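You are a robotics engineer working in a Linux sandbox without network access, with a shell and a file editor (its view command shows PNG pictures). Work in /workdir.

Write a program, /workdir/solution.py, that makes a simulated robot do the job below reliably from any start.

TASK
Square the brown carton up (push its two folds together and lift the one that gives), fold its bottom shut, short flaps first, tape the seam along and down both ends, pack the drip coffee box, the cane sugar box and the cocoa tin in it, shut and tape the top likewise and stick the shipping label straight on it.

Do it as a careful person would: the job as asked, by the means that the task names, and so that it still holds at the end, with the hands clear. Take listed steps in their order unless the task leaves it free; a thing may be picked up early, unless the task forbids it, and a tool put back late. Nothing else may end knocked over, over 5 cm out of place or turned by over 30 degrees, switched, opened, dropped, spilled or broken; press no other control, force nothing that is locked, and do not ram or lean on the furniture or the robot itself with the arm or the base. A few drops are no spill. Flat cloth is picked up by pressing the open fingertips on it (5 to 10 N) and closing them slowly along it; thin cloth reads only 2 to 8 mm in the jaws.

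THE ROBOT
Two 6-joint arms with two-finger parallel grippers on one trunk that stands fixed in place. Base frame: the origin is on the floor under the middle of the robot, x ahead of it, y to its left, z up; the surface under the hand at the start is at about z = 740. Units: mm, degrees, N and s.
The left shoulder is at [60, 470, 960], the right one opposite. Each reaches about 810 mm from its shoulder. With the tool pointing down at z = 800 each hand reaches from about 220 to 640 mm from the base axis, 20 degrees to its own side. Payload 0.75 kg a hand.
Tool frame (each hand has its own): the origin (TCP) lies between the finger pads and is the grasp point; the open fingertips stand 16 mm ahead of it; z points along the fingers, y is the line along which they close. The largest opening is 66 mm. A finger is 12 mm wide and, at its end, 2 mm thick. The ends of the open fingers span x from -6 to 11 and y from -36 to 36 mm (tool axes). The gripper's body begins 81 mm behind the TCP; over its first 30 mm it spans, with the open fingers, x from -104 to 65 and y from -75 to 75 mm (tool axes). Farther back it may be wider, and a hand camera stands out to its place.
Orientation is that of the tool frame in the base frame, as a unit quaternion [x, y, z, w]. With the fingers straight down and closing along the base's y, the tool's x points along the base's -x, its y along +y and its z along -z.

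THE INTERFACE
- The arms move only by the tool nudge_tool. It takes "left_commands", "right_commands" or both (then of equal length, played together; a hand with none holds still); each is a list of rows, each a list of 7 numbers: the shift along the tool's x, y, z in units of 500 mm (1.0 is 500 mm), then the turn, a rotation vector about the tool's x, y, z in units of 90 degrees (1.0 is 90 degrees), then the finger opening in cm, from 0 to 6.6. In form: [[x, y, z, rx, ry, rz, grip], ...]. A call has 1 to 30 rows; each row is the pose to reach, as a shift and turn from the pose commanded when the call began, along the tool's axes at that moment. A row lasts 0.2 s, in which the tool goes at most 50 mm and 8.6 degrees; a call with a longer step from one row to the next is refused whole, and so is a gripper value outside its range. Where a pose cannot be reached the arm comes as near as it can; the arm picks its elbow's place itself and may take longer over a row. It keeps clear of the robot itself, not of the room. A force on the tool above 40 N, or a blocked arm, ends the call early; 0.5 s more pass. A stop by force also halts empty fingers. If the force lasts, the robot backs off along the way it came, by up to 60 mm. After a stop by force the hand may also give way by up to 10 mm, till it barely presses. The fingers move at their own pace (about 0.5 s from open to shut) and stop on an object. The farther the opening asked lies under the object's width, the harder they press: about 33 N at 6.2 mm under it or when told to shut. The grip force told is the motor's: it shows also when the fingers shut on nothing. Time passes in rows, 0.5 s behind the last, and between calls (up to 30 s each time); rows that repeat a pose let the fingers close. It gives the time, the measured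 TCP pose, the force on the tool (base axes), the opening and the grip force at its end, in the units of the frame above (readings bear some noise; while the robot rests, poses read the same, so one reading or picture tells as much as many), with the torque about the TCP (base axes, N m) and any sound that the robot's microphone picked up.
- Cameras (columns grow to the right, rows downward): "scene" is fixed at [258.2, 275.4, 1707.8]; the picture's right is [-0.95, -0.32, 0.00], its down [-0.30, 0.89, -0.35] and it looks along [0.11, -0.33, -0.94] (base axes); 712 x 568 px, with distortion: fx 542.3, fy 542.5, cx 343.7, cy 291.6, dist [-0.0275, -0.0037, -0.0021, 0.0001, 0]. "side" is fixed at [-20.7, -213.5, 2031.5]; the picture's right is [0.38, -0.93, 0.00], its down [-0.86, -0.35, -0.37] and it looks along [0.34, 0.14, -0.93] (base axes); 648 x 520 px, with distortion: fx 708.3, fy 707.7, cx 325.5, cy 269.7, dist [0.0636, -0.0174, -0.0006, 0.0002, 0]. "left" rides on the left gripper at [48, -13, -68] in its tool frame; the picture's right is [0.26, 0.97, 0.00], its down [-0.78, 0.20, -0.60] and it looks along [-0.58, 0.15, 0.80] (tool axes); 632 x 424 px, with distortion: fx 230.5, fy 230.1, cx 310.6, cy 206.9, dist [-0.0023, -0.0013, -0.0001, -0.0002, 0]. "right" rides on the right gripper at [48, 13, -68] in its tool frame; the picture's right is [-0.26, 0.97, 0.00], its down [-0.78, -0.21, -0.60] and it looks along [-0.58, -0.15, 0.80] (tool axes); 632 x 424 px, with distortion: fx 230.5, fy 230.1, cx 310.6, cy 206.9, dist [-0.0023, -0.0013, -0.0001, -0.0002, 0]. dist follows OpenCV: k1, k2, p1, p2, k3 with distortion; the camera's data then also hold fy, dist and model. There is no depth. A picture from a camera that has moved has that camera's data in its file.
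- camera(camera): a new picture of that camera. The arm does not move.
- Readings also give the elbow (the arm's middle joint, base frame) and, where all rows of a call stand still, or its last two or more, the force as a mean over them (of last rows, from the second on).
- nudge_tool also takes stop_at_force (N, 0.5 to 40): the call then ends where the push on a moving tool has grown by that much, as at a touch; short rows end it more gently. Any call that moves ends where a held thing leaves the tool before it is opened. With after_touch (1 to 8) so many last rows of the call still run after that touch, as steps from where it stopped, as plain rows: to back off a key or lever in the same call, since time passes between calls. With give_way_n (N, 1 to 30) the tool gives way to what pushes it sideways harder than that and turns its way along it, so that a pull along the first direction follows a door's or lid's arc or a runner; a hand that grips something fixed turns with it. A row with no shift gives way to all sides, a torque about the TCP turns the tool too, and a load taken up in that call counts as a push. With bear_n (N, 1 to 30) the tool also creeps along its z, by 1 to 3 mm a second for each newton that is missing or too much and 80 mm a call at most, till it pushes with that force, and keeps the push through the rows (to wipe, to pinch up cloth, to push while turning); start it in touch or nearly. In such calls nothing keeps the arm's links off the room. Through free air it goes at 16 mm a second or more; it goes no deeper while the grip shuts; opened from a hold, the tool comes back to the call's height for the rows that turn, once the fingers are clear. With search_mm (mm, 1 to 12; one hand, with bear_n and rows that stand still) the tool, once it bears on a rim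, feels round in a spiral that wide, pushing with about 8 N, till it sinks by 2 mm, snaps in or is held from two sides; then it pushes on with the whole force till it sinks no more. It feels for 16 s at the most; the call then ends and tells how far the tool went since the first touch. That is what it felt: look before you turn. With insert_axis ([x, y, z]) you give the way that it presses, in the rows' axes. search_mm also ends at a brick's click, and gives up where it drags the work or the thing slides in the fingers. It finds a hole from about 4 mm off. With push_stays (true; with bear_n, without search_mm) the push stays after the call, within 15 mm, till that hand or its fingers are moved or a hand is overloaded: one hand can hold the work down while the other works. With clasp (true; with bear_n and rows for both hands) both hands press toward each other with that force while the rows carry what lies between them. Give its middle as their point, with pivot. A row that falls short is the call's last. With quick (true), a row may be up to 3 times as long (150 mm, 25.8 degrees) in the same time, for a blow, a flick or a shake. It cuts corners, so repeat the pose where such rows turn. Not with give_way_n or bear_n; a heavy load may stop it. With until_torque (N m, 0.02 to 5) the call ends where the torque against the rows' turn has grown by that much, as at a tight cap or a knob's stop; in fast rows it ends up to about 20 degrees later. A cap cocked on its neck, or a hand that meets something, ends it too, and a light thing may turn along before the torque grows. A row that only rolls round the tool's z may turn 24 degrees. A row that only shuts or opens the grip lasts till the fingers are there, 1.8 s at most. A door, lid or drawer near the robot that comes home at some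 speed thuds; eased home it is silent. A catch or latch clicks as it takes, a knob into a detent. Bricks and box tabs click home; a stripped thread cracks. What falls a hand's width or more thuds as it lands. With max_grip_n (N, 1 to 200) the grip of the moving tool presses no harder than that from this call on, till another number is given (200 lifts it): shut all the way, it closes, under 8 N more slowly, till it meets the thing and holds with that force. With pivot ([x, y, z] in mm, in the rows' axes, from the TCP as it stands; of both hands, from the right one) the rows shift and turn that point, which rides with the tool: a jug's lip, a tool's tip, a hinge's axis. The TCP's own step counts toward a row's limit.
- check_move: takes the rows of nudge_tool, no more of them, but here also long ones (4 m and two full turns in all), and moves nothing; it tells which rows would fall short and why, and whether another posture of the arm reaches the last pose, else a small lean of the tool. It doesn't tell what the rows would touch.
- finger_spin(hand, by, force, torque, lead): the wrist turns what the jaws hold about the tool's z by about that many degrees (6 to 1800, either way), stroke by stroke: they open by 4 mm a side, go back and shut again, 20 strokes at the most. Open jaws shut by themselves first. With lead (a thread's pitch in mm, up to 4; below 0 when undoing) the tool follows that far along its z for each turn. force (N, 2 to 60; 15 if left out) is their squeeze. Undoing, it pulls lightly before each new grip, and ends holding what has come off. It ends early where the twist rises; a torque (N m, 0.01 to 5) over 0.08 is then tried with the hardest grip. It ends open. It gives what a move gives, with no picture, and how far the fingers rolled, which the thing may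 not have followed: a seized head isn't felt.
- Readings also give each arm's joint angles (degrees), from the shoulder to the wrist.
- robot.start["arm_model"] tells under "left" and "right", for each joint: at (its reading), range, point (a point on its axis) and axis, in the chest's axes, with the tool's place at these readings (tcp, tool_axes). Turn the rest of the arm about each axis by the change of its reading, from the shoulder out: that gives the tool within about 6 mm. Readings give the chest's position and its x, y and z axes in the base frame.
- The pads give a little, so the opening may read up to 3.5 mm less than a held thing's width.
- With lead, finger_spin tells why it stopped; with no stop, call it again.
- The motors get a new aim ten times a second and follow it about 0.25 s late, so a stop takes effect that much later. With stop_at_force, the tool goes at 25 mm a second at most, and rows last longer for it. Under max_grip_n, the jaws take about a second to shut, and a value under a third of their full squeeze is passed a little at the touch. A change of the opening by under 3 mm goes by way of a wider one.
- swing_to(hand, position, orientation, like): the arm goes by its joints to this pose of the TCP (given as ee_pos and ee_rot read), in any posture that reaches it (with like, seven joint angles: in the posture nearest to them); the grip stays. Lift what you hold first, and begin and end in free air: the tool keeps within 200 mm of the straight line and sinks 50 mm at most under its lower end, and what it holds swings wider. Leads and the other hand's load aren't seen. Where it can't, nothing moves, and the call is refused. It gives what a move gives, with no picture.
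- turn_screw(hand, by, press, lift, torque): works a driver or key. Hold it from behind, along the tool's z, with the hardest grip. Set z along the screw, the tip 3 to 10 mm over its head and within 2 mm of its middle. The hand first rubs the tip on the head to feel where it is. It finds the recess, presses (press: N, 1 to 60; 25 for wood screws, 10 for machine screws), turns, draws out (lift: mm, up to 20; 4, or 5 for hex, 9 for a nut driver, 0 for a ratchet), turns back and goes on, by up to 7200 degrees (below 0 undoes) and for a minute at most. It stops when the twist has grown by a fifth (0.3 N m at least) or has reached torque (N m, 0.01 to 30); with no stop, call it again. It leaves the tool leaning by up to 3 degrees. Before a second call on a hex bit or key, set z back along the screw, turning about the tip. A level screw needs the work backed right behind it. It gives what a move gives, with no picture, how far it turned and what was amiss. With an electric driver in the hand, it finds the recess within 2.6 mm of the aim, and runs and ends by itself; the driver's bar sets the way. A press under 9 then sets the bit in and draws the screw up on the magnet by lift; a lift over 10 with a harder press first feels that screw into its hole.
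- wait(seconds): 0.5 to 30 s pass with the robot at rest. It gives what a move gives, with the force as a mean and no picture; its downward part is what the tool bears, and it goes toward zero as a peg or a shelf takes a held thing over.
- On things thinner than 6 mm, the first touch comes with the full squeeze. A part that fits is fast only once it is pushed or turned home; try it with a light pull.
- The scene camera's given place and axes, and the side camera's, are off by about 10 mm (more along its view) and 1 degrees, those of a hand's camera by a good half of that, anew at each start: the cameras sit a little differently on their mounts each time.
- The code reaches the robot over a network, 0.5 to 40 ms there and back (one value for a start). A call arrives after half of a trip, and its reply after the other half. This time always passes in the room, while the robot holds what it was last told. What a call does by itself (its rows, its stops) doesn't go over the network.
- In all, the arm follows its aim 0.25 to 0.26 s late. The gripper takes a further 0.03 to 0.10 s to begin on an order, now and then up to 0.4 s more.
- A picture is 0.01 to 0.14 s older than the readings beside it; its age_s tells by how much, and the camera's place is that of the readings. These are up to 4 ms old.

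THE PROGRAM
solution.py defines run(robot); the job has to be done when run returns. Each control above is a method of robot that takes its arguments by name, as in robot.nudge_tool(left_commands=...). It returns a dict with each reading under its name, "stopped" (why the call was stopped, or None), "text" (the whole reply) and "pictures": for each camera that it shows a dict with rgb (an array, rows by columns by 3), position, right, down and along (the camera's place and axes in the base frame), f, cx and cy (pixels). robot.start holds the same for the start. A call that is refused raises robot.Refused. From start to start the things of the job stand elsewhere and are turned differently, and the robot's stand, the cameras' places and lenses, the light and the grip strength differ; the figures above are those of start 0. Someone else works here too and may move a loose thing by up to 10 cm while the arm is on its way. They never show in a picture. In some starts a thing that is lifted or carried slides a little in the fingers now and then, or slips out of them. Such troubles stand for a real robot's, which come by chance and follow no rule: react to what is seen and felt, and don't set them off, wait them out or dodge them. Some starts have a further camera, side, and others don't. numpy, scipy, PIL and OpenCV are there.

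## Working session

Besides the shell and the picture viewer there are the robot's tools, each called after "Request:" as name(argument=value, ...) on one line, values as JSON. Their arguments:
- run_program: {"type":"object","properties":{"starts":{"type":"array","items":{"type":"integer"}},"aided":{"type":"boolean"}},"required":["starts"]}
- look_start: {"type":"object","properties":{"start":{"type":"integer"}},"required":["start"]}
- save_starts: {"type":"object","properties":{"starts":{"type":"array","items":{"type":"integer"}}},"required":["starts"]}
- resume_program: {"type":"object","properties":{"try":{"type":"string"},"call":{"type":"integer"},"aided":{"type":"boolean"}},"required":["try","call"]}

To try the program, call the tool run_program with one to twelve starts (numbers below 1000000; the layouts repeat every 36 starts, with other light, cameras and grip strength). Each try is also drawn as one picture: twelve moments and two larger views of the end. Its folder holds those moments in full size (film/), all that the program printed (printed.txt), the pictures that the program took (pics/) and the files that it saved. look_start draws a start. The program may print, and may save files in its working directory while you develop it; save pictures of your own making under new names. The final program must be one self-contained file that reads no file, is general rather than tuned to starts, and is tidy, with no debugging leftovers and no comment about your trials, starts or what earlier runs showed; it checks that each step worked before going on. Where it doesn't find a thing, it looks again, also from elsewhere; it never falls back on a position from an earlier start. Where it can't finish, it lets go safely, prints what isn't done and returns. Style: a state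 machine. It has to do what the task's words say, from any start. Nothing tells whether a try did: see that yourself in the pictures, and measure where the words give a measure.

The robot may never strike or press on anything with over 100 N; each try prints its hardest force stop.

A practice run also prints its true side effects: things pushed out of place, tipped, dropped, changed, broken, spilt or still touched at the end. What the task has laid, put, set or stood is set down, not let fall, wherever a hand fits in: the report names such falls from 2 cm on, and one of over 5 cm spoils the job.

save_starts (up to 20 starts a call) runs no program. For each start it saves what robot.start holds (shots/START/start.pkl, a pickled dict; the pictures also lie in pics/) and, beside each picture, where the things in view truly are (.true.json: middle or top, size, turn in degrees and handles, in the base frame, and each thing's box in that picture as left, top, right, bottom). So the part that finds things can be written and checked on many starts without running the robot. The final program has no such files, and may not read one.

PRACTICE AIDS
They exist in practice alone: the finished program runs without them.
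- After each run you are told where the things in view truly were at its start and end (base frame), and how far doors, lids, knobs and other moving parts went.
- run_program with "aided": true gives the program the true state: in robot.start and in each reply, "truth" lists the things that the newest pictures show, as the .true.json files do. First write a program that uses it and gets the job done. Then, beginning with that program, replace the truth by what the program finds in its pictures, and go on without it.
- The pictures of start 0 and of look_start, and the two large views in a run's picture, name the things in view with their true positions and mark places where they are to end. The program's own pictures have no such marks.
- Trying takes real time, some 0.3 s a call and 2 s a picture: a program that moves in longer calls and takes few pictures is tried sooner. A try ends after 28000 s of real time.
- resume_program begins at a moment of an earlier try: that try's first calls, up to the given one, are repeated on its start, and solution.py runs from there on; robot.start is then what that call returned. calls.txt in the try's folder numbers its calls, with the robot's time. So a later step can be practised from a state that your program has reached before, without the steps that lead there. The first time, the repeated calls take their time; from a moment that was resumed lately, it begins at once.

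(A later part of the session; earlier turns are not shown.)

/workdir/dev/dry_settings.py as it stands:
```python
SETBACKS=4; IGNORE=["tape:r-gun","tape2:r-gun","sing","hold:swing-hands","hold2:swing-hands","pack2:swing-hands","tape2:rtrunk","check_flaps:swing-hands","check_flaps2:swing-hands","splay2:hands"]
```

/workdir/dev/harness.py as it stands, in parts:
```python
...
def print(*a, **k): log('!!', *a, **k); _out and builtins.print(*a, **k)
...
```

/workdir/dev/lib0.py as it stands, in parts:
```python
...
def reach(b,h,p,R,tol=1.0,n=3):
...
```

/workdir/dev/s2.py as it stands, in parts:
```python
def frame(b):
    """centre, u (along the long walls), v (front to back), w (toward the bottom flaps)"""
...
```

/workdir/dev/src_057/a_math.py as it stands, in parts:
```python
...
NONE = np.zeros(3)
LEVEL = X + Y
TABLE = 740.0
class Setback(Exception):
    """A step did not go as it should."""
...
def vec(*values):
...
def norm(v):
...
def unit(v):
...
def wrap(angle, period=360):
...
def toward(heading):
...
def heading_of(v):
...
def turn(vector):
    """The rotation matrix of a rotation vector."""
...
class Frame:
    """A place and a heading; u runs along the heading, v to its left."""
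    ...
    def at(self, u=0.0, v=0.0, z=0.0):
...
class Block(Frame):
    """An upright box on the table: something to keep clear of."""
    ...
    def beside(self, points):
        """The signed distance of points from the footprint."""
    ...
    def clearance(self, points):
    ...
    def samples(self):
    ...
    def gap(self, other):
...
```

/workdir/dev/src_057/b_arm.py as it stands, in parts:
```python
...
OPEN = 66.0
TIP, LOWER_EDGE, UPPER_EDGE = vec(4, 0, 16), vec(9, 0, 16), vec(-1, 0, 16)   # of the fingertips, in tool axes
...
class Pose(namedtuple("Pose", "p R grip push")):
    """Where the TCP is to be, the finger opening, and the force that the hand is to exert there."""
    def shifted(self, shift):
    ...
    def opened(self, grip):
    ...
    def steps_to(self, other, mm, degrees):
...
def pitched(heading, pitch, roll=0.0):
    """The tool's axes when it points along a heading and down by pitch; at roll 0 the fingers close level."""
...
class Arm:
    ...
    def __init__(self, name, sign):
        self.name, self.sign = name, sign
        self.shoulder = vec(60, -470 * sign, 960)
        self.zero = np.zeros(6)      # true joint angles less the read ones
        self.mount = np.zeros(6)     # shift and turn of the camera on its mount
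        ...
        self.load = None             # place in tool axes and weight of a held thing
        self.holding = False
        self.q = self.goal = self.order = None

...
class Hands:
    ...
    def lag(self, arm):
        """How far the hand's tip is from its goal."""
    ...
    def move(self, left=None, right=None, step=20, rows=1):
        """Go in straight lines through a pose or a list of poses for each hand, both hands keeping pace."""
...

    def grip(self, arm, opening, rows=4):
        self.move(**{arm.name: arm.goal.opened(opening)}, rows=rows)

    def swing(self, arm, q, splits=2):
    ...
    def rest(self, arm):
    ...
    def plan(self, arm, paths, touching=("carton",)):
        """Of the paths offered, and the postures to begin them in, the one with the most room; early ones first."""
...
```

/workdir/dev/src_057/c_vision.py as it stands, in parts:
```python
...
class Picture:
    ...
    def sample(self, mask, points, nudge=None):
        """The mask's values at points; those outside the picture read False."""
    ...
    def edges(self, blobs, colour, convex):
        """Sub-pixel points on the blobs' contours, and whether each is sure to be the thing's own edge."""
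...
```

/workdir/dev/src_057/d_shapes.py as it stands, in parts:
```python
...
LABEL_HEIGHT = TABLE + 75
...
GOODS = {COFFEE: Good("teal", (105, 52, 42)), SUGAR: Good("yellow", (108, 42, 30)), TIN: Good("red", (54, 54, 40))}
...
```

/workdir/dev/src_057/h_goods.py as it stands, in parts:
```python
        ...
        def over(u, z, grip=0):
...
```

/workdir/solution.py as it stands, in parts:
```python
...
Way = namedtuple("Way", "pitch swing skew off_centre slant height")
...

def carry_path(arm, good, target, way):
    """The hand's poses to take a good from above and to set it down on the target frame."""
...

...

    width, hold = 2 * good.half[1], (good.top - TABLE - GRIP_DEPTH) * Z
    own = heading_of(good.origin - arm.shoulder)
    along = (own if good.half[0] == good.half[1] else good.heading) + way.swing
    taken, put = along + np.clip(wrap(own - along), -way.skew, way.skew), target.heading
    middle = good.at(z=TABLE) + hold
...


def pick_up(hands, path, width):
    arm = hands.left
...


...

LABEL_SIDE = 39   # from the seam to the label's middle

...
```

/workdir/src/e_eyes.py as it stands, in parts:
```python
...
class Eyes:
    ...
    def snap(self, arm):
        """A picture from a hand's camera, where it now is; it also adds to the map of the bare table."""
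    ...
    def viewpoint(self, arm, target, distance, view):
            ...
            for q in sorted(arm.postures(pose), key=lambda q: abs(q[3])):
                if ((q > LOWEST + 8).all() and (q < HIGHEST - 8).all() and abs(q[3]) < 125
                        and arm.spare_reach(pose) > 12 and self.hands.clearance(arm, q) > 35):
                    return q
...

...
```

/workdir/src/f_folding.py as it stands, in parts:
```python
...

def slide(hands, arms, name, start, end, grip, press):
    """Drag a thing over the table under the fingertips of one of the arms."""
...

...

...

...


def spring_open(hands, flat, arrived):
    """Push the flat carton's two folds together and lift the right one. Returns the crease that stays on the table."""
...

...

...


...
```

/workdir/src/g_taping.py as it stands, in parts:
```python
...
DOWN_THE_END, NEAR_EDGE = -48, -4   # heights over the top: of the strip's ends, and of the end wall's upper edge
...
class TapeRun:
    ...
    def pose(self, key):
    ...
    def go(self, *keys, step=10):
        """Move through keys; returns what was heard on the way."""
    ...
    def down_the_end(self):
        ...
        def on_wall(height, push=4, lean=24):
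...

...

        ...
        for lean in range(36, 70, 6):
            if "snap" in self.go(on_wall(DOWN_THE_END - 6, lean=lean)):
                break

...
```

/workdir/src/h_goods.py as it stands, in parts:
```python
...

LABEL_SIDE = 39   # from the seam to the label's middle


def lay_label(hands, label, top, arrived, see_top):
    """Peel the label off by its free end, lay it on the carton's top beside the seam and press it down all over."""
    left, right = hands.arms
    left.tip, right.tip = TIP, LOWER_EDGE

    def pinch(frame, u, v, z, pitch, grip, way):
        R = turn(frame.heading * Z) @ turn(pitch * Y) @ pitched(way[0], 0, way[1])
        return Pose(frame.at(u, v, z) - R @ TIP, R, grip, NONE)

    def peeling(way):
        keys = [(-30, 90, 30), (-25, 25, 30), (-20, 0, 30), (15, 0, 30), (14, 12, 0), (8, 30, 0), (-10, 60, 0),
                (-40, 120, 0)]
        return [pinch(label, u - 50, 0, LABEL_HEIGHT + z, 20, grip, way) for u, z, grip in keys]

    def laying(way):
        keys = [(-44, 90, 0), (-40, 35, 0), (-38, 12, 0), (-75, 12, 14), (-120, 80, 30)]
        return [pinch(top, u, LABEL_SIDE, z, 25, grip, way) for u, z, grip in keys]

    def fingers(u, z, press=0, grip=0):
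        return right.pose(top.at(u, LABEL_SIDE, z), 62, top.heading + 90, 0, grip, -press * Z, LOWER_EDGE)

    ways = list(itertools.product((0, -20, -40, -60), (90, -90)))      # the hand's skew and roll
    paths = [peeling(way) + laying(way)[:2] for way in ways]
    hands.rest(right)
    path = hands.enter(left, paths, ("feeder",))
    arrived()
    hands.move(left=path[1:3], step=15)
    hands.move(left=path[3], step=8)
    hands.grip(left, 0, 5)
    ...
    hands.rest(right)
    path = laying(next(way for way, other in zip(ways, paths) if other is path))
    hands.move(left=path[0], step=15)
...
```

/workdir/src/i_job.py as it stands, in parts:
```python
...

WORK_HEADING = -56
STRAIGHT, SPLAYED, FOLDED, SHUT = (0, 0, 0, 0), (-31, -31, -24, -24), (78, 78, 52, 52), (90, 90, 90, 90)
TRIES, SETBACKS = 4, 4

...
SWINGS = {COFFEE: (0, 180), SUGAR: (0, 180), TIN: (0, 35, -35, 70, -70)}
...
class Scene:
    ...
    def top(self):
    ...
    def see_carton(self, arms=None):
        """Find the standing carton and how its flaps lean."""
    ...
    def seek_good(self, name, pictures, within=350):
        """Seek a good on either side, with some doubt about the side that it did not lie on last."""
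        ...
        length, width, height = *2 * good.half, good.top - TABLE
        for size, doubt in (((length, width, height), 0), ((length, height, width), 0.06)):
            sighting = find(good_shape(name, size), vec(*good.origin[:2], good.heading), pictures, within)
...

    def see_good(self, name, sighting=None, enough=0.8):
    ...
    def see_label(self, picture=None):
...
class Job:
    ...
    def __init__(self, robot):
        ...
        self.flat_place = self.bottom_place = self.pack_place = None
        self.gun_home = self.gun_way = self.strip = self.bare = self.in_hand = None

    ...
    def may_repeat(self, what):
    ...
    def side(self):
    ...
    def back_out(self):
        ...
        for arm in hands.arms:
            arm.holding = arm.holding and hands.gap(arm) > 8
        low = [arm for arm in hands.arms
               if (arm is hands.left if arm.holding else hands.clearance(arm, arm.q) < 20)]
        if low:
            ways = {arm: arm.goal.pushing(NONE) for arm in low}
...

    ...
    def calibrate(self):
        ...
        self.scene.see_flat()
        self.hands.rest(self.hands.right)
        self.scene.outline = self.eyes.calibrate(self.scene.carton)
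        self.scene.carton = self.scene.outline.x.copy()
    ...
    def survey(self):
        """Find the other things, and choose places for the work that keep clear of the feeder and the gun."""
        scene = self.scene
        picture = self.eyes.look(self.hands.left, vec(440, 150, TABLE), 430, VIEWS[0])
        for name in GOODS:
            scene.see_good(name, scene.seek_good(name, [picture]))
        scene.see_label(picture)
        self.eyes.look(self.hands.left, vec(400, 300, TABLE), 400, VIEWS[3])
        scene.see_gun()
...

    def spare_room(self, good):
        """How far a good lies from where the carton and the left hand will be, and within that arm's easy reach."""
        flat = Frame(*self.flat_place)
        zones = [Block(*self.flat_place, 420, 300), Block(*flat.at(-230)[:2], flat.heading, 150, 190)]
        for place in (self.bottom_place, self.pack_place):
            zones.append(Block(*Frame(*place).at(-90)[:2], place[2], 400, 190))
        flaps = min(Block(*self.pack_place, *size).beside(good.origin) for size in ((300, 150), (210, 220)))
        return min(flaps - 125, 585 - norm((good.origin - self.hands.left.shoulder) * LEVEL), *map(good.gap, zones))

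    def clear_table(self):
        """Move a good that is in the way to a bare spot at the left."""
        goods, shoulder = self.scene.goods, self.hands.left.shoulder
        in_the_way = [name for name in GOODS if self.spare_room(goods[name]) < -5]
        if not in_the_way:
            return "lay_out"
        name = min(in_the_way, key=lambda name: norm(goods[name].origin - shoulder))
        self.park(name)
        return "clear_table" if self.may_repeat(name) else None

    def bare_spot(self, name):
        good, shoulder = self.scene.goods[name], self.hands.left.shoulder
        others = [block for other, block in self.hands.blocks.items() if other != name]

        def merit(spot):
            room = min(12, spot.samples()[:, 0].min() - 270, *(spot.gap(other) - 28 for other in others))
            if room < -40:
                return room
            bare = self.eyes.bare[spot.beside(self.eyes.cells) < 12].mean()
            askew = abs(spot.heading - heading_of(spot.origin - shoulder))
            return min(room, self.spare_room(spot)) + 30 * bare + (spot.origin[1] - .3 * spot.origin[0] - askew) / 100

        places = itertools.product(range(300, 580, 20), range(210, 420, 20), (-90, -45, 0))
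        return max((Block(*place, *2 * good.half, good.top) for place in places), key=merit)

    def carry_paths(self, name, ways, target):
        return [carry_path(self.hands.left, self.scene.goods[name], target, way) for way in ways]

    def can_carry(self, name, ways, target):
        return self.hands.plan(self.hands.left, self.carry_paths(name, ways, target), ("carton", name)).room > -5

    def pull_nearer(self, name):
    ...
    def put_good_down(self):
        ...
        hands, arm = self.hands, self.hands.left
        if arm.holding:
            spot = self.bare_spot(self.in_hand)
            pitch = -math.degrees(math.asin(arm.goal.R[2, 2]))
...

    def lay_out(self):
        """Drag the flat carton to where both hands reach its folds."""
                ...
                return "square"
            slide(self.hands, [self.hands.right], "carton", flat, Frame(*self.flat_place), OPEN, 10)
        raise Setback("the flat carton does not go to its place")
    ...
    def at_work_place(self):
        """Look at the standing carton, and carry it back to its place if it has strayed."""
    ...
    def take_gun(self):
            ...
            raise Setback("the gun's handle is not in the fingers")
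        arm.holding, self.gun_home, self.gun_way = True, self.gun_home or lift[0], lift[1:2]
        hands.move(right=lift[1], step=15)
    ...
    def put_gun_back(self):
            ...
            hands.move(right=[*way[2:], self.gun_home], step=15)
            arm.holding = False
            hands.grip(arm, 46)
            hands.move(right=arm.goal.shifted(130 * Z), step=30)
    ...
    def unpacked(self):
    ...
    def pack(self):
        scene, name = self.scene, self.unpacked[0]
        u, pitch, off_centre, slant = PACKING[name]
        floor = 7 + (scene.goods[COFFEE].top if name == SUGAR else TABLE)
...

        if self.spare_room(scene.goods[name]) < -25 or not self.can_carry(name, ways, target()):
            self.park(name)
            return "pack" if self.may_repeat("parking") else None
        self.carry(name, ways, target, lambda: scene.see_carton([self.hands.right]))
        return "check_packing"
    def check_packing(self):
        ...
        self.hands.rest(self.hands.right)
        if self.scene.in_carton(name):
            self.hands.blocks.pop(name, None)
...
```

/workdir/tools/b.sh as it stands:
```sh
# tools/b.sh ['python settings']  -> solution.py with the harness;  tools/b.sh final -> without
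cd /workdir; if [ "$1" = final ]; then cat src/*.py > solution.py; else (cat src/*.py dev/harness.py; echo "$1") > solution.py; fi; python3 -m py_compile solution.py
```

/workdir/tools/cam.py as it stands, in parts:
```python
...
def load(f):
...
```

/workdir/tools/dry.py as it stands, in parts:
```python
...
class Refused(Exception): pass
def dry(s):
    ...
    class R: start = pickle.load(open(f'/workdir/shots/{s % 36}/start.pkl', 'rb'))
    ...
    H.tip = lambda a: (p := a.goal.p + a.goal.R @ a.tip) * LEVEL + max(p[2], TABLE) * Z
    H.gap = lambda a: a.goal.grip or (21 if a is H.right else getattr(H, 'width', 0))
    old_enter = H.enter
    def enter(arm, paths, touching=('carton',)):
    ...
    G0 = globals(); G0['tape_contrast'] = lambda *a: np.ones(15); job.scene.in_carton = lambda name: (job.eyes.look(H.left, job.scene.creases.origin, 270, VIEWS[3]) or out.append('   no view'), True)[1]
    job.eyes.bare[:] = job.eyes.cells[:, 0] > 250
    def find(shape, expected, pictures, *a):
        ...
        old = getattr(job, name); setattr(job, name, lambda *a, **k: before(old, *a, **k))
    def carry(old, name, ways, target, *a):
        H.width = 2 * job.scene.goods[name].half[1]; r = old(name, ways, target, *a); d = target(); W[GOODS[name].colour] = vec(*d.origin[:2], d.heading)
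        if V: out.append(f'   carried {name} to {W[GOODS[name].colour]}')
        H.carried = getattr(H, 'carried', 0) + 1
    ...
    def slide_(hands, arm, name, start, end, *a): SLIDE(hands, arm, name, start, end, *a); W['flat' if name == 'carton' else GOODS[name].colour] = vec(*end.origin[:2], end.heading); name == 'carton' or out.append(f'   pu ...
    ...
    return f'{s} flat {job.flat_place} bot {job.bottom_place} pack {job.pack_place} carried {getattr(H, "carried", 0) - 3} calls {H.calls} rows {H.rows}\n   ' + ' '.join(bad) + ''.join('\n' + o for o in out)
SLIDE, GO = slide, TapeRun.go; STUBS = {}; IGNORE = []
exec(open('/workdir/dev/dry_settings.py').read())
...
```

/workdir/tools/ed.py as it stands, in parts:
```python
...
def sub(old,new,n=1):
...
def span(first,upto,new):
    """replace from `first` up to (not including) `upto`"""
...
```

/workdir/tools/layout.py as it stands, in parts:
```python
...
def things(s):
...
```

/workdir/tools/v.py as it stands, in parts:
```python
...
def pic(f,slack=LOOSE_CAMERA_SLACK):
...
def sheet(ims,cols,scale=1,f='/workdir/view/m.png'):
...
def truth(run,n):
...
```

```bash
cd /workdir && cp -r src dev/src_058
python3 - <<'E'
exec(open('/workdir/tools/ed.py').read())
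sub('''        self.holding = False
        self.q =''','''        self.holding = None          # the name of a held thing
        self.q =''')
sub('''            if "snap" in self.go(on_wall(DOWN_THE_END - 6, lean=lean)):''','''            if self.go(on_wall(DOWN_THE_END - 6, lean=lean))[-1:] == ["snap"]:''')
sub('''and abs(q[3]) < 125
''','''and abs(q[0] - 20) < 70 and abs(q[3]) < 125
''')
span('def slide(hands, arms','def spring_open','''def drag_flat(hands, start, end):
    """Drag the flat carton over the table under the right hand's fingertips."""
    arm, twist, down = hands.right, wrap(end.heading - start.heading, 180), -10 * Z
    places = [start.origin, end.origin]
    if norm(end.origin - start.origin) < 4 * abs(twist):
        places.insert(1, (start.origin + end.origin) / 2 + start.v * np.sign(400 - start.origin[0] or 1) * 35)
    drags = [3 * unit(b - a) for a, b in itertools.pairwise(places)]

    def path(pitch):
        def on(k, height, push=NONE):
            heading = heading_of((start.origin + end.origin) / 2 - arm.shoulder) + twist * (k / len(drags) - 0.5)
            return arm.pose(places[k] + (TABLE + 10 + height) * Z, pitch, heading, 0, OPEN, push, LOWER_EDGE)

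        last = len(drags)
        dragging = [on(k + j, 0, drag + down) for k, drag in enumerate(drags) for j in (0, 1)]
        return [on(0, 90), on(0, 12), on(0, 0, down), *dragging, on(last, 0, down), on(last, 12), on(last, 90)]

    arm.tip = LOWER_EDGE
    poses = hands.enter(arm, [path(pitch) for pitch in (80, 65, 50, 38, 28)])
    for leg, step in ((poses[:2], 20), (poses[2:-1], 9), (poses[-1:], 20)):
        hands.move(right=leg, step=step)


''')
sub('''slide(self.hands, [self.hands.right], "carton", flat, Frame(*self.flat_place), OPEN, 10)''','''drag_flat(self.hands, flat, Frame(*self.flat_place))''')
sub('''    def grip(self, arm, opening, rows=4):
        self.move(**{arm.name: arm.goal.opened(opening)}, rows=rows)
''','''    def move_one(self, arm, path, **pace):
        self.move(**{arm.name: path}, **pace)

    def grip(self, arm, opening, rows=4):
        self.move_one(arm, arm.goal.opened(opening), rows=rows)
''')
sub('''def carry_path(arm, good, target, way):''','''def taking_heading(arm, good):
    """The hand lies along a box, and in the arm's own plane for the tin."""
    own = heading_of(good.origin - arm.shoulder)
    return own + wrap(good.heading - own, 180) * (good.half[0] != good.half[1])


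def carry_path(arm, good, target, way):''')
sub('''    own = heading_of(good.origin - arm.shoulder)
    along = (own if good.half[0] == good.half[1] else good.heading) + way.swing
''','''    own, along = heading_of(good.origin - arm.shoulder), taking_heading(arm, good) + way.swing
''')
span('def pick_up(','LABEL_SIDE =','''def pick_up(hands, arm, name, path, width):
    """Where a finger lands on the good, try again a little to one side."""
    for aside in (0, 5, -5):
        around = path[2].shifted(aside * path[2].R[:, 1])
        hands.move_one(arm, around.shifted(24 * Z), rows=3)
        hands.move_one(arm, around, step=8)
        if hands.lag(arm)[2] < 6:
            break
        hands.move_one(arm, around.shifted(24 * Z))
    else:
        raise Setback(f"a finger has landed on the {name}")
    hands.grip(arm, 0, 5)
    if not width - 6 < hands.gap(arm) < width + 5:
        hands.grip(arm, OPEN)
        raise Setback(f"the {name} is not in the fingers")
    arm.holding = name
    hands.move_one(arm, path[3:6], step=25)


def set_down(hands, arm, path, width):
    hands.move_one(arm, path[5:7], step=25)
    hands.move_one(arm, path[7:10], step=10)
    name, arm.holding = arm.holding, None
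    if hands.gap(arm) < width - 8:
        raise Setback(f"the {name} has slipped out")
    hands.grip(arm, width + 10)
    hands.move_one(arm, path[10:], step=20)


''')
sub('''((length, height, width), 0.06))''','''((length, height, width), 0.12))''')
sub('''self.strip = self.bare = self.in_hand = None''','''self.strip = self.bare = None''')
sub('''            arm.holding = arm.holding and hands.gap(arm) > 8
        low = [arm for arm in hands.arms
               if (arm is hands.left if arm.holding else hands.clearance(arm, arm.q) < 20)]
''','''            if hands.gap(arm) < 8:
                arm.holding = None
        low = [arm for arm in hands.arms if arm.holding in GOODS or not arm.holding and hands.clearance(arm, arm.q) < 20]
''')
sub('''            scene.see_good(name, scene.seek_good(name, [picture]))
''','''            scene.see_good(name, scene.seek_good(name, [picture]))
            self.eyes.bare |= scene.goods[name].beside(self.eyes.cells) < 20
''')
span('    def spare_room(self','    def lay_out(self','''    def spare_room(self, good):
        """How far a good lies from where the carton and the left hand will be, how far the hand that takes it keeps
        from the splayed flaps, and how far it lies within that arm's easy reach."""
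        arm, flat = self.hands.left, Frame(*self.flat_place)
        zones = [Block(*self.flat_place, 420, 300), Block(*flat.at(-230)[:2], flat.heading, 150, 190)]
        for place in (self.bottom_place, self.pack_place):
            zones.append(Block(*Frame(*place).at(-90)[:2], place[2], 400, 190))
        heading = taking_heading(arm, good)
        hand = Block(*(good.origin + (2 * good.half[0] - 70) * toward(heading))[:2], heading, 190, 170)
        flaps = [Block(*self.pack_place, *size) for size in ((300, 150), (210, 220))]
        return min(585 - norm((good.origin - arm.shoulder) * LEVEL), *map(hand.gap, flaps), *map(good.gap, zones))

    def in_the_way(self, name, leeway):
        """Whether a good lacks room, and a bare spot has more."""
        room = self.spare_room(self.scene.goods[name])
        return room < -leeway and room < self.spare_room(self.bare_spot(name)) - 15

    def clear_table(self):
        """Move the goods that are in the way to the left, the nearest first."""
        goods, shoulder = self.scene.goods, self.hands.left.shoulder
        for name in sorted(GOODS, key=lambda name: norm(goods[name].origin - shoulder)):
            if self.in_the_way(name, 5) and self.may_repeat(name):
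                self.park(name)
                return "clear_table"
        return "lay_out"

    def spots(self, name, *ranges):
        """The places in these ranges of x, y and heading, each with the gap that a good there leaves to other things."""
        good = self.scene.goods[name]
        others = [block for other, block in self.hands.blocks.items() if other != name]
        for place in itertools.product(*ranges):
            spot = Block(*place, *2 * good.half, good.top)
            yield spot, min(map(spot.gap, others))

    def bare_spot(self, name):
        def merit(spot, gap):
            room = min(8, spot.samples()[:, 0].min() - 270, 2 * (gap - 28))
            off_table = 1 - self.eyes.bare[spot.beside(self.eyes.cells) < 8].mean()
            if room < -60 or off_table > 0.3:
                return -math.inf
            askew = abs(spot.heading - heading_of(spot.origin - self.hands.left.shoulder))
            liking = spot.origin[1] - 0.3 * spot.origin[0] - askew
            return min(room, self.spare_room(spot)) - 300 * off_table + liking / 50

        spots = self.spots(name, range(300, 600, 20), range(190, 420, 15), (-90, -45, 0))
        return max(spots, key=lambda spot: merit(*spot))[0]

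    def middle_spot(self, name):
        """A free spot that both hands reach well."""
        spots = self.spots(name, range(330, 480, 20), range(-20, 140, 20), (20, 45))
        return max(spots, key=lambda spot: 5 * min(spot[1], 35) - norm(spot[0].origin - (380, 30, 0)))[0]

    def carry_paths(self, arm, name, ways, target):
        return [carry_path(arm, self.scene.goods[name], target, way) for way in ways]

    def room_to_carry(self, arm, name, ways, target):
        return self.hands.plan(arm, self.carry_paths(arm, name, ways, target), ("carton", name)).room

    def park(self, name):
        """Carry a good to a bare spot; one that the left hand cannot take, the right hand brings nearer."""
        def room(arm, spot):
            return min(0, self.room_to_carry(arm, name, ways, Frame(*spot.origin[:2], spot.heading, TABLE)))

        hands, scene = self.hands, self.scene
        ways = [Way(pitch, swing, skew, 0, 0, TABLE + 105)
                for skew in (0, 18) for pitch in (85, 70, 55, 42) for swing in SWINGS[name]]
        arm, spot = hands.left, self.bare_spot(name)
        if (lack := room(arm, spot)) < -3 and room(hands.right, middle := self.middle_spot(name)) > lack:
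            arm, spot = hands.right, middle
            hands.rest(hands.left)
        self.carry(arm, name, ways, lambda: Frame(*spot.origin[:2], spot.heading, TABLE))
        scene.goods[name] = hands.blocks[name] = spot
        sighting = scene.seek_good(name, [self.eyes.snap(arm)], 60)
        hands.rest(hands.right)
        scene.see_good(name, sighting, 0.6)

    def carry(self, arm, name, ways, target, look_at_target=None):
        """Reach for a good, look at it from close by, take it and set it down on the frame that target() gives."""
        hands, scene = self.hands, self.scene
        arm.tip = TIP
        for _ in range(TRIES):
            before, paths = scene.goods[name], self.carry_paths(arm, name, ways, target())
            path = hands.enter(arm, paths, ("carton", name))
            hands.move_one(arm, path[1], step=25)
            sighting = scene.seek_good(name, [self.eyes.snap(arm)], 130)
            if sighting.quality > 0.5 and norm(sighting.x[:2] - before.origin[:2]) < 15:
                break
            hands.move_one(arm, path[0], step=25)
            hands.rest(hands.right)
            scene.see_good(name, sighting)
        else:
            raise Setback(f"the {name} does not stay where it was seen")
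        scene.see_good(name, sighting, 0.5)
        good, way = scene.goods[name], next(way for way, other in zip(ways, paths) if other is path)
        way = way._replace(swing=way.swing + 180 * round((taking_heading(arm, before) - taking_heading(arm, good)) / 180))
        pick_up(hands, arm, name, carry_path(arm, good, target(), way), 2 * good.half[1])
        del hands.blocks[name]
        if look_at_target:
            look_at_target()
        set_down(hands, arm, carry_path(arm, good, target(), way), 2 * good.half[1])

    def put_good_down(self):
        """Set a good that is still in a hand down on a free spot."""
        hands = self.hands
        for arm, free_spot in zip(hands.arms, (self.bare_spot, self.middle_spot)):
            if (name := arm.holding) in GOODS:
                spot, pitch = free_spot(name), -math.degrees(math.asin(arm.goal.R[2, 2]))
                target = Frame(*spot.origin[:2], spot.heading, TABLE)
                path = carry_path(arm, spot, target, Way(pitch, 0, 0, 0, 0, TABLE + 202))
                hands.move_one(arm, arm.goal.shifted(max(0, path[5].p[2] - arm.goal.p[2]) * Z))
                set_down(hands, arm, path, 2 * spot.half[1])
                self.scene.goods[name] = hands.blocks[name] = spot

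''')
sub('''        arm.holding, self.gun_home, self.gun_way = True,''','''        arm.holding, self.gun_home, self.gun_way = "gun",''')
sub('''        if arm.holding:
            way = self.gun_way''','''        if arm.holding == "gun":
            way = self.gun_way''')
sub('''            arm.holding = False
            hands.grip(arm, 46)''','''            arm.holding = None
            hands.grip(arm, 46)''')
sub('''        if self.spare_room(scene.goods[name]) < -25 or not self.can_carry(name, ways, target()):
            self.park(name)
            return "pack" if self.may_repeat("parking") else None
        self.carry(name, ways, target, lambda: scene.see_carton([self.hands.right]))''','''        awkward = self.in_the_way(name, 15) or self.room_to_carry(hands.left, name, ways, target()) < -5
        if awkward and self.may_repeat("parking"):
            self.park(name)
            return "pack"
        self.carry(hands.left, name, ways, target, lambda: scene.see_carton([hands.right]))''')
sub('''        scene, name = self.scene, self.unpacked[0]
        u, pitch''','''        hands, scene, name = self.hands, self.scene, self.unpacked[0]
        u, pitch''')
E
python3 - <<'E'
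import re
p='/workdir/tools/dry.py'; s=open(p).read()
s=s.replace("job.eyes.bare[:] = job.eyes.cells[:, 0] > 250","job.eyes.bare[:] = (job.eyes.cells[:, 0] > 250) & (job.eyes.cells[:, 1] < EDGES[s % 36])")
s=s.replace("def carry(old, name, ways, target, *a):","def carry(old, arm, name, ways, target, *a):").replace("r = old(name, ways, target, *a); d = target()","r = old(arm, name, ways, target, *a); d = target()")
s=s.replace("if V: out.append(f'   carried {name} to {W[GOODS[name].colour]}')","if job.state != 'pack' or not a: out.append(f'   {job.state} {arm.name} {name} to {W[GOODS[name].colour]} spare {job.spare_room(Block(*W[GOODS[name].colour], *GOODS[name].size[:2])):.0f}')")
s=re.sub(r"    def slide_\(.*\n    G\['slide'\] = slide_","    def slide_(hands, start, end): SLIDE(hands, start, end); W['flat'] = vec(*end.origin[:2], end.heading)\n    G['drag_flat'] = slide_",s)
s=s.replace("SLIDE, GO = slide,","EDGES = pickle.load(open('/workdir/dev/edges.pkl', 'rb'))\nSLIDE, GO = drag_flat,")
s=s.replace("(21 if a is H.right else getattr(H, 'width', 0))","(21 if a is H.right and job.state == 'tape' else getattr(H, 'width', 0))")
open(p,'w').write(s)
E
cat > /tmp/edges.py <<'E'
exec(open('/workdir/tools/v.py').read())
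ys=np.arange(250,520,5.); E=[]
for s in range(36):
    votes=np.zeros(len(ys)); n=np.zeros(len(ys))
    for cam in ('left','scene','side'):
        fs=glob.glob(f'/workdir/shots/{s}/pics/*_{cam}.png')
        if not fs: continue
        p=pic(fs[0]); green=(((p.hue+170)%360<70)&(p.strength>.09)&(p.value>90)); grey=p.plain&(p.strength<.07)
        for x in (280,300,320,480,500,520):
            G=np.array([(x,y,TABLE) for y in ys]); votes+=p.sample(grey,G).astype(int)-p.sample(green,G)
    E.append(ys[np.cumsum(votes).argmax()])
print(E); pickle.dump(E,open('/workdir/dev/edges.pkl','wb'))
E
python3 /tmp/edges.py; time python3 tools/dry.py 2 11 28 5
```

```text
[np.float64(420.0), np.float64(370.0), np.float64(335.0), np.float64(485.0), np.float64(400.0), np.float64(425.0), np.float64(330.0), np.float64(370.0), np.float64(425.0), np.float64(430.0), np.float64(420.0), np.float64(310.0), np.float64(480.0), np.float64(385.0), np.float64(390.0), np.float64(425.0), np.float64(370.0), np.float64(390.0), np.float64(335.0), np.float64(465.0), np.float64(390.0), np.float64(450.0), np.float64(430.0), np.float64(430.0), np.float64(365.0), np.float64(435.0), np.float64(450.0), np.float64(355.0), np.float64(330.0), np.float64(385.0), np.float64(500.0), np.float64(480.0), np.float64(375.0), np.float64(365.0), np.float64(435.0), np.float64(380.0)]
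2 flat [365. -95. -75.] bot [378. -55. -56.] pack [375. -20. -50.] carried 3 calls 417 rows 1926
   stand_up:ltrunk=-1 pack2:hands=-2 check_packing2:swing-hands=-3 shut2:ltrunk=-4 stick_label2:hands=-3
   clear_table left cane sugar box to [340. 310.   0.] spare 36
   clear_table left drip coffee box to [480. 295.   0.] spare 67
   clear_table left cocoa tin to [480. 190. -45.] spare 13
11 flat [ 365. -125.  -75.] bot [378. -55. -56.] pack [375. -20. -50.] carried 3 calls 416 rows 1922
   clear_table:lroom=-3 clear_table:l-feeder=-5 stand_up:ltrunk=-1 pack2:hands=-1 check_packing2:swing-hands=-3 shut2:ltrunk=-4 stick_label2:hands=-4
   clear_table left cane sugar box to [340. 280.   0.] spare 16
   clear_table left drip coffee box to [480. 265.   0.] spare 56
   clear_table left cocoa tin to [580. 265.   0.] spare 26
28 flat [ 385. -115.  -75.] bot [378. -55. -56.] pack [375. -20. -50.] carried 4 calls 428 rows 1979
   pack2:hands=-11 check_packing2:swing-hands=-3 shut2:ltrunk=-4
   clear_table left drip coffee box to [340. 295.   0.] spare 24
   clear_table left cocoa tin to [460. 295.   0.] spare 73
   clear_table right cane sugar box to [370.  20.  20.] spare -102
   clear_table left cane sugar box to [580. 295.   0.] spare 36
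5 flat [ 385. -115.  -85.] bot [378. -55. -56.] pack [375. -20. -50.] carried 3 calls 416 rows 1908
   pack2:hands=-5 check_packing2:swing-hands=-3 shut2:ltrunk=-4
   clear_table left cane sugar box to [340. 400.   0.] spare 118
   clear_table right cocoa tin to [410.  60.  20.] spare -98
   clear_table left cocoa tin to [460. 385.   0.] spare 161
real	1m12.879s
user	2m20.372s
sys	0m0.201s
```

```bash
cd /workdir && python3 - <<'E'
exec(open('/workdir/tools/ed.py').read())
span('''            before, paths = scene.goods[name], self.carry_paths(arm''','''            hands.move_one(arm, path[1], step=25)''','''            before = scene.goods[name]
            path = hands.enter(arm, self.carry_paths(arm, name, ways, target()), ("carton", name))
''')
span('''        good, way = scene.goods[name], next(way''','''        pick_up(hands, arm''','''        good = scene.goods[name]
        way = min(ways, key=lambda way: arm.goal.steps_to(carry_path(arm, good, target(), way)[1], 20, 6))
''')
span('LABEL_SIDE = 39','''    hands.rest(right)
    path = hands.enter(left''','''LABEL_SIDE = 39   # from the seam to the label's middle
LABEL_GRIPS = list(itertools.product((0, -20, -40, -60), (90, -90)))   # the hand's skew and roll


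def on_label(frame, u, v, z, pitch, opening, grip):
    R = turn(frame.heading * Z) @ turn(pitch * Y) @ pitched(grip[0], 0, grip[1])
    return Pose(frame.at(u, v, z) - R @ TIP, R, opening, NONE)


def peeling(label, grip):
    keys = [(-30, 90, 30), (-25, 25, 30), (-20, 0, 30), (15, 0, 30), (14, 12, 0), (8, 30, 0), (-10, 60, 0), (-40, 120, 0)]
    return [on_label(label, u - 50, 0, LABEL_HEIGHT + z, 20, opening, grip) for u, z, opening in keys]


def laying(top, grip):
    keys = [(-44, 90, 0), (-40, 35, 0), (-38, 12, 0), (-75, 12, 14), (-120, 80, 30)]
    return [on_label(top, u, LABEL_SIDE, z, 25, opening, grip) for u, z, opening in keys]


def label_paths(label, top):
    return [peeling(label, grip) + laying(top, grip)[:2] for grip in LABEL_GRIPS]


def lay_label(hands, paths, arrived, see_top):
    """Peel the label off by its free end, lay it on the carton's top beside the seam and press it down all over."""
    def fingers(u, z, press=0):
        return right.pose(top.at(u, LABEL_SIDE, z), 62, top.heading + 90, 0, 0, -press * Z, LOWER_EDGE)

    left, right = hands.arms
    left.tip, right.tip = TIP, LOWER_EDGE
''')
sub('''laying(next(way for way, other in zip(ways, paths) if other is path))''','''laying(top, next(grip for grip, other in zip(LABEL_GRIPS, paths) if other is path))''')
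sub('''        scene = self.scene
        scene.see_label()
        lay_label(self.hands, scene.label, scene.top, scene.label_still_there, see_top)''','''        hands, scene = self.hands, self.scene
        scene.see_label()
        if hands.plan(hands.left, label_paths(scene.label, scene.top), ("feeder",)).room < -2:
            self.pack_place = AWAY_FROM_FEEDER
            self.at_work_place()
        lay_label(hands, label_paths(scene.label, scene.top), scene.label_still_there, see_top)''')
sub('''            scene.see_carton([self.hands.right])
            return scene.top''','''            scene.see_carton([hands.right])
            return scene.top''')
sub('''WORK_HEADING = -56
''','''WORK_HEADING = -56
AWAY_FROM_FEEDER = vec(365, -105, WORK_HEADING)
''')
E
time python3 tools/dry.py > /tmp/dry.txt 2>&1 &
sleep 5; sed -n '/^def lay_label/,$p' src/h_goods.py | head -24
```

```text
def lay_label(hands, paths, arrived, see_top):
    """Peel the label off by its free end, lay it on the carton's top beside the seam and press it down all over."""
    def fingers(u, z, press=0):
        return right.pose(top.at(u, LABEL_SIDE, z), 62, top.heading + 90, 0, 0, -press * Z, LOWER_EDGE)

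    left, right = hands.arms
    left.tip, right.tip = TIP, LOWER_EDGE
    hands.rest(right)
    path = hands.enter(left, paths, ("feeder",))
    arrived()
    hands.move(left=path[1:3], step=15)
    hands.move(left=path[3], step=8)
    hands.grip(left, 0, 5)
    hands.move(left=path[4:7], step=6)
    hands.move(left=path[7], step=15)
    top = see_top()
    hands.rest(right)
    path = laying(top, next(grip for grip, other in zip(LABEL_GRIPS, paths) if other is path))
    hands.move(left=path[0], step=15)
    waiting = fingers(90, 90).shifted(-80 * top.v)
    hands.enter(right, [[waiting, fingers(20, 1), fingers(-45, 1)]])
    hands.move(left=path[1], right=waiting, step=8)
    hands.move(left=path[2], step=5)
    hands.move(right=fingers(20, 30), step=30)
```

```bash
cd /workdir && python3 -c "
exec(open('tools/v.py').read())
f=sorted(glob.glob('runs/058_start7/film/*'))[-1]; g=sorted(glob.glob('runs/057_start22/film/*'))[-1]
a=sorted(glob.glob('runs/058_start7/pics/*scene*'),key=lambda f:int(os.path.basename(f).split('_')[0]))
a=[x for x in a if x.endswith('png')]
b=[x for x in sorted(glob.glob('runs/057_start22/pics/*right*'),key=lambda f:int(os.path.basename(f).split('_')[0])) if x.endswith('png')]
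sheet([cv2.imread(x) for x in (a[0],a[-1],b[-1],b[-4])],2,.9)
print(truth('058_start7',999)['red tape gun'],truth('057_start22',9999)['red tape gun'],truth('058_start7',60)['red tape gun'],sep='\n')
"
```

```text
{'name': 'red tape gun', 'centre': [582.0, -360.0, 767.0], 'size': [307.0, 125.0, 58.0], 'yaw': 141.0, 'tilt': 176, 'foot_top_z': [727.0, 808.0], 'handles': [[643.0, -432.0, 761.0]]}
{'name': 'red tape gun', 'centre': [450.0, -461.0, 789.0], 'size': [307.0, 125.0, 58.0], 'yaw': 54.0, 'tilt': 90, 'foot_top_z': [676.0, 903.0], 'handles': [[395.0, -537.0, 772.0]]}
{'name': 'red tape gun', 'centre': [526.0, -521.0, 769.0], 'size': [307.0, 125.0, 58.0], 'yaw': 14.0, 'tilt': 0, 'foot_top_z': [740.0, 798.0], 'handles': [[440.0, -562.0, 769.0]]}
```

View /workdir/view/m.png

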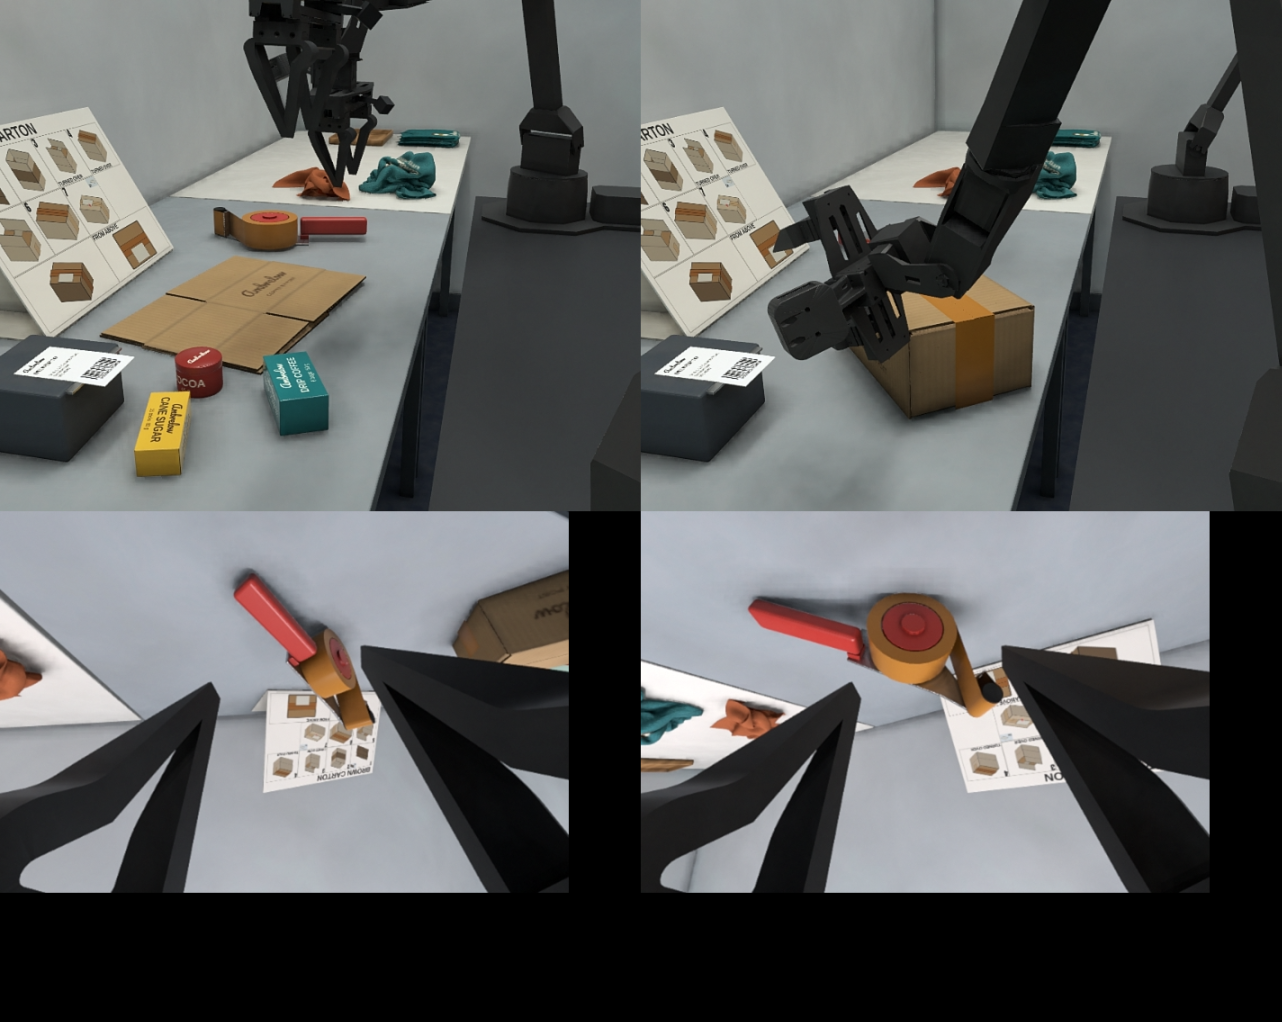

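```bash
cd /workdir && sleep 500; cat /tmp/dry.txt | grep -v "clear_table left" | sed 's/check_packing2:swing-hands=-3//; s/shut2:ltrunk=-4//; s/stand_up:ltrunk=-1//' | cut -c1-170; grep "clear_table left" /tmp/dry.txt | awk '{print $NF}' | sort -n | head -8 | tr '\n' ' '
```

```text
0 flat [ 385. -115.  -85.] bot [378. -55. -56.] pack [375. -20. -50.] carried 2 calls 403 rows 1866
   pack2:hands=-10   stick_label2:hands=-5
1 flat [385. -95. -75.] bot [378. -55. -56.] pack [375. -20. -50.] carried 3 calls 415 rows 1922
   clear_table:l-feeder=-5 pack2:hands=-13  
2 flat [365. -95. -75.] bot [378. -55. -56.] pack [375. -20. -50.] carried 3 calls 417 rows 1926
    pack2:hands=-2   stick_label2:hands=-3
3 flat [ 385. -115.  -85.] bot [378. -55. -56.] pack [375. -20. -50.] carried 2 calls 405 rows 1883
   pack2:hands=-12   stick_label2:hands=-5
4 flat [ 375. -155.  -75.] bot [378. -55. -56.] pack [375. -20. -50.] carried 3 calls 417 rows 1939
   pack2:hands=-3   stick_label2:hands=-5
5 flat [ 385. -115.  -85.] bot [378. -55. -56.] pack [375. -20. -50.] carried 3 calls 416 rows 1908
   pack2:hands=-5  
   clear_table right cocoa tin to [410.  60.  20.] spare -98
6 flat [ 375. -165.  -75.] bot [368. -65. -56.] pack [365. -40. -54.] carried 3 calls 413 rows 1929
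    pack2:hands=-4  shut2:ltrunk=-3 stick_label2:hands=-4
7 flat [ 385. -115.  -85.] bot [378. -55. -56.] pack [375. -20. -50.] carried 3 calls 413 rows 1909
   pack2:hands=-12  
8 flat [375. -95. -85.] bot [378. -55. -56.] pack [375. -20. -50.] carried 2 calls 405 rows 1875
   pack2:hands=-11  
9 flat [ 385. -115.  -85.] bot [378. -55. -56.] pack [375. -20. -50.] carried 2 calls 406 rows 1877
   clear_table:ljump=-5 pack2:hands=-3  
10 flat [ 385. -115.  -85.] bot [378. -55. -56.] pack [375. -20. -50.] carried 2 calls 406 rows 1879
   pack2:hands=-11  
11 flat [ 365. -125.  -75.] bot [378. -55. -56.] pack [375. -20. -50.] carried 3 calls 416 rows 1922
   clear_table:lroom=-3 clear_table:l-feeder=-5  pack2:hands=-1   stick_label2:hands=-4
12 flat [ 385. -115.  -85.] bot [378. -55. -56.] pack [375. -20. -50.] carried 2 calls 405 rows 1868
   pack2:hands=-12   stick_label2:hands=-5
13 flat [ 385. -115.  -85.] bot [378. -55. -56.] pack [375. -20. -50.] carried 3 calls 416 rows 1924
    
14 flat [ 385. -115.  -85.] bot [378. -55. -56.] pack [375. -20. -50.] carried 4 calls 426 rows 1984
   pack2:hands=-3   stick_label2:hands=-3
   clear_table right cocoa tin to [370.  20.  20.] spare -107
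15 flat [ 385. -115.  -85.] bot [378. -55. -56.] pack [375. -20. -50.] carried 3 calls 416 rows 1927
     stick_label2:hands=-5
16 flat [ 385. -115.  -75.] bot [378. -55. -56.] pack [ 365. -105.  -56.] carried 3 calls 432 rows 1966
   pack2:hands=-2   stick_label2:lroom=-3 stick_label2:ltrunk=-10 stick_label2:hands=-3
17 flat [ 375. -105.  -75.] bot [378. -55. -56.] pack [375. -20. -50.] carried 2 calls 404 rows 1856
   pack2:hands=-12  
18 flat [ 355. -175.  -85.] bot [358. -95. -56.] pack [345. -50. -56.] carried 3 calls 417 rows 1922
   square:l-feeder=-1 square:r-gun=-16  turn_over:ltrunk=-4 pack2:hands=-3 check_packing2:swing-hands=-2 shut2:lroom=-3 shut2:ltrunk=-10 stick_label2:hands=-4
19 flat [ 385. -115.  -85.] bot [378. -55. -56.] pack [375. -20. -50.] carried 3 calls 415 rows 1922
   clear_table:ljump=-5 pack2:hands=-12   stick_label2:hands=-5
20 flat [ 385. -115.  -85.] bot [378. -55. -56.] pack [375. -20. -50.] carried 3 calls 414 rows 1939
   pack2:hands=-3   stick_label2:hands=-5
21 flat [ 385. -115.  -85.] bot [378. -55. -56.] pack [375. -20. -50.] carried 3 calls 416 rows 1947
     stick_label2:hands=-5
22 flat [ 385. -115.  -85.] bot [378. -55. -56.] pack [375. -20. -50.] carried 2 calls 404 rows 1876
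   pack2:hands=-14   stick_label2:hands=-5
23 flat [ 385. -115.  -85.] bot [378. -55. -56.] pack [375. -20. -50.] carried 3 calls 415 rows 1918
   pack2:hands=-11   stick_label2:hands=-5
24 flat [ 365. -125.  -75.] bot [368. -65. -56.] pack [355. -30. -52.] carried 3 calls 416 rows 1933
   clear_table:ljump=-8  turn_over:lroom=-1 turn_over:ltrunk=-7 pack2:hands=-4  shut2:lroom=-3 shut2:ltrunk=-10 stick_label2:hands=-4
25 flat [385. -95. -95.] bot [378. -55. -56.] pack [375. -20. -50.] carried 2 calls 404 rows 1862
   square:lD=-5 square:l-sugar=-5 pack2:hands=-12  
26 flat [ 385. -115.  -75.] bot [378. -55. -56.] pack [375. -20. -50.] carried 3 calls 417 rows 1948
   calibrate:swing-hands=-6 pack2:hands=-5   stick_label2:hands=-4
27 flat [ 375. -125.  -75.] bot [378. -55. -56.] pack [375. -20. -50.] carried 2 calls 406 rows 1858
   pack2:hands=-2   stick_label2:hands=-3
28 flat [ 385. -115.  -75.] bot [378. -55. -56.] pack [375. -20. -50.] carried 4 calls 428 rows 1979
   pack2:hands=-11  
   clear_table right cane sugar box to [370.  20.  20.] spare -102
29 flat [ 385. -115.  -85.] bot [378. -55. -56.] pack [375. -20. -50.] carried 3 calls 416 rows 1939
   pack2:hands=-6  
30 flat [ 385. -115.  -85.] bot [378. -55. -56.] pack [375. -20. -50.] carried 2 calls 404 rows 1889
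   pack2:hands=-12  
31 flat [ 385. -115.  -85.] bot [378. -55. -56.] pack [375. -20. -50.] carried 2 calls 403 rows 1886
   pack2:hands=-7   stick_label2:hands=-5
32 flat [ 385. -115.  -75.] bot [378. -55. -56.] pack [375. -20. -50.] carried 3 calls 417 rows 1928
   pack2:hands=-3   stick_label2:hands=-4
33 flat [385. -95. -85.] bot [378. -55. -56.] pack [375. -20. -50.] carried 3 calls 414 rows 1912
   square:l-tin=-10 pack2:hands=-2   stick_label2:hands=-3
34 flat [ 375. -115.  -75.] bot [378. -55. -56.] pack [375. -20. -50.] carried 2 calls 407 rows 1878
   pack2:hands=-4  
35 flat [ 385. -115.  -75.] bot [378. -55. -56.] pack [375. -20. -50.] carried 3 calls 415 rows 1921
   pack2:hands=-3  
-11 9 11 11 12 13 14 15 
```

```bash
cd /workdir && python3 - <<'E'
exec(open('/workdir/tools/ed.py').read())
sub('''Block(*flat.at(-230)[:2], flat.heading, 150, 190)''','''Block(*flat.at(-250)[:2], flat.heading, 200, 190)''')
sub('''        awkward = self.in_the_way''','''        def look_at_target():
            scene.see_carton([hands.right])
            hands.rest(hands.right)

        awkward = self.in_the_way''')
sub('''target, lambda: scene.see_carton([hands.right]))''','''target, look_at_target)''')
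sub('''        self.hands.rest(self.hands.right)
        if self.scene.in_carton''','''        if self.scene.in_carton''')
E
tools/b.sh "STOP=('lay_out',)"; grep -n "^# " runs/058_start16/out.txt | tail -12; grep "^# " runs/058_start7/out.txt | tail -5;  grep "^# " runs/057_start22/out.txt | tail -8
```

```text
408:# 436 check_flaps t=711 real=1214
413:# 445 hold t=722 real=1228
420:# 452 tape t=730 real=1241
570:# 547 check_tape t=866 real=1549
576:# 564 stick_label t=886 real=1575
582:# 570 check_label t=894 real=1586
602:# 601 stick_label t=926 real=1638
608:# 605 check_label t=931 real=1645
628:# 636 stick_label t=963 real=1696
634:# 640 check_label t=968 real=1702
654:# 671 stick_label t=1000 real=1750
661:# 675 end t=1006 real=1757
# 454 tape t=725 real=1188
# 531 check_tape t=834 real=1431
# 546 stick_label t=850 real=1456
# 604 check_label t=936 real=1599
# 618 end t=954 real=1620
# 692 check_flaps t=1046 real=1812
# 697 hold t=1049 real=1819
# 703 tape t=1056 real=1831
# 726 check_tape t=1090 real=1899
# 733 check_flaps t=1097 real=1910
# 738 hold t=1100 real=1916
# 744 tape t=1108 real=1929
# 801 end t=1188 real=2095
```

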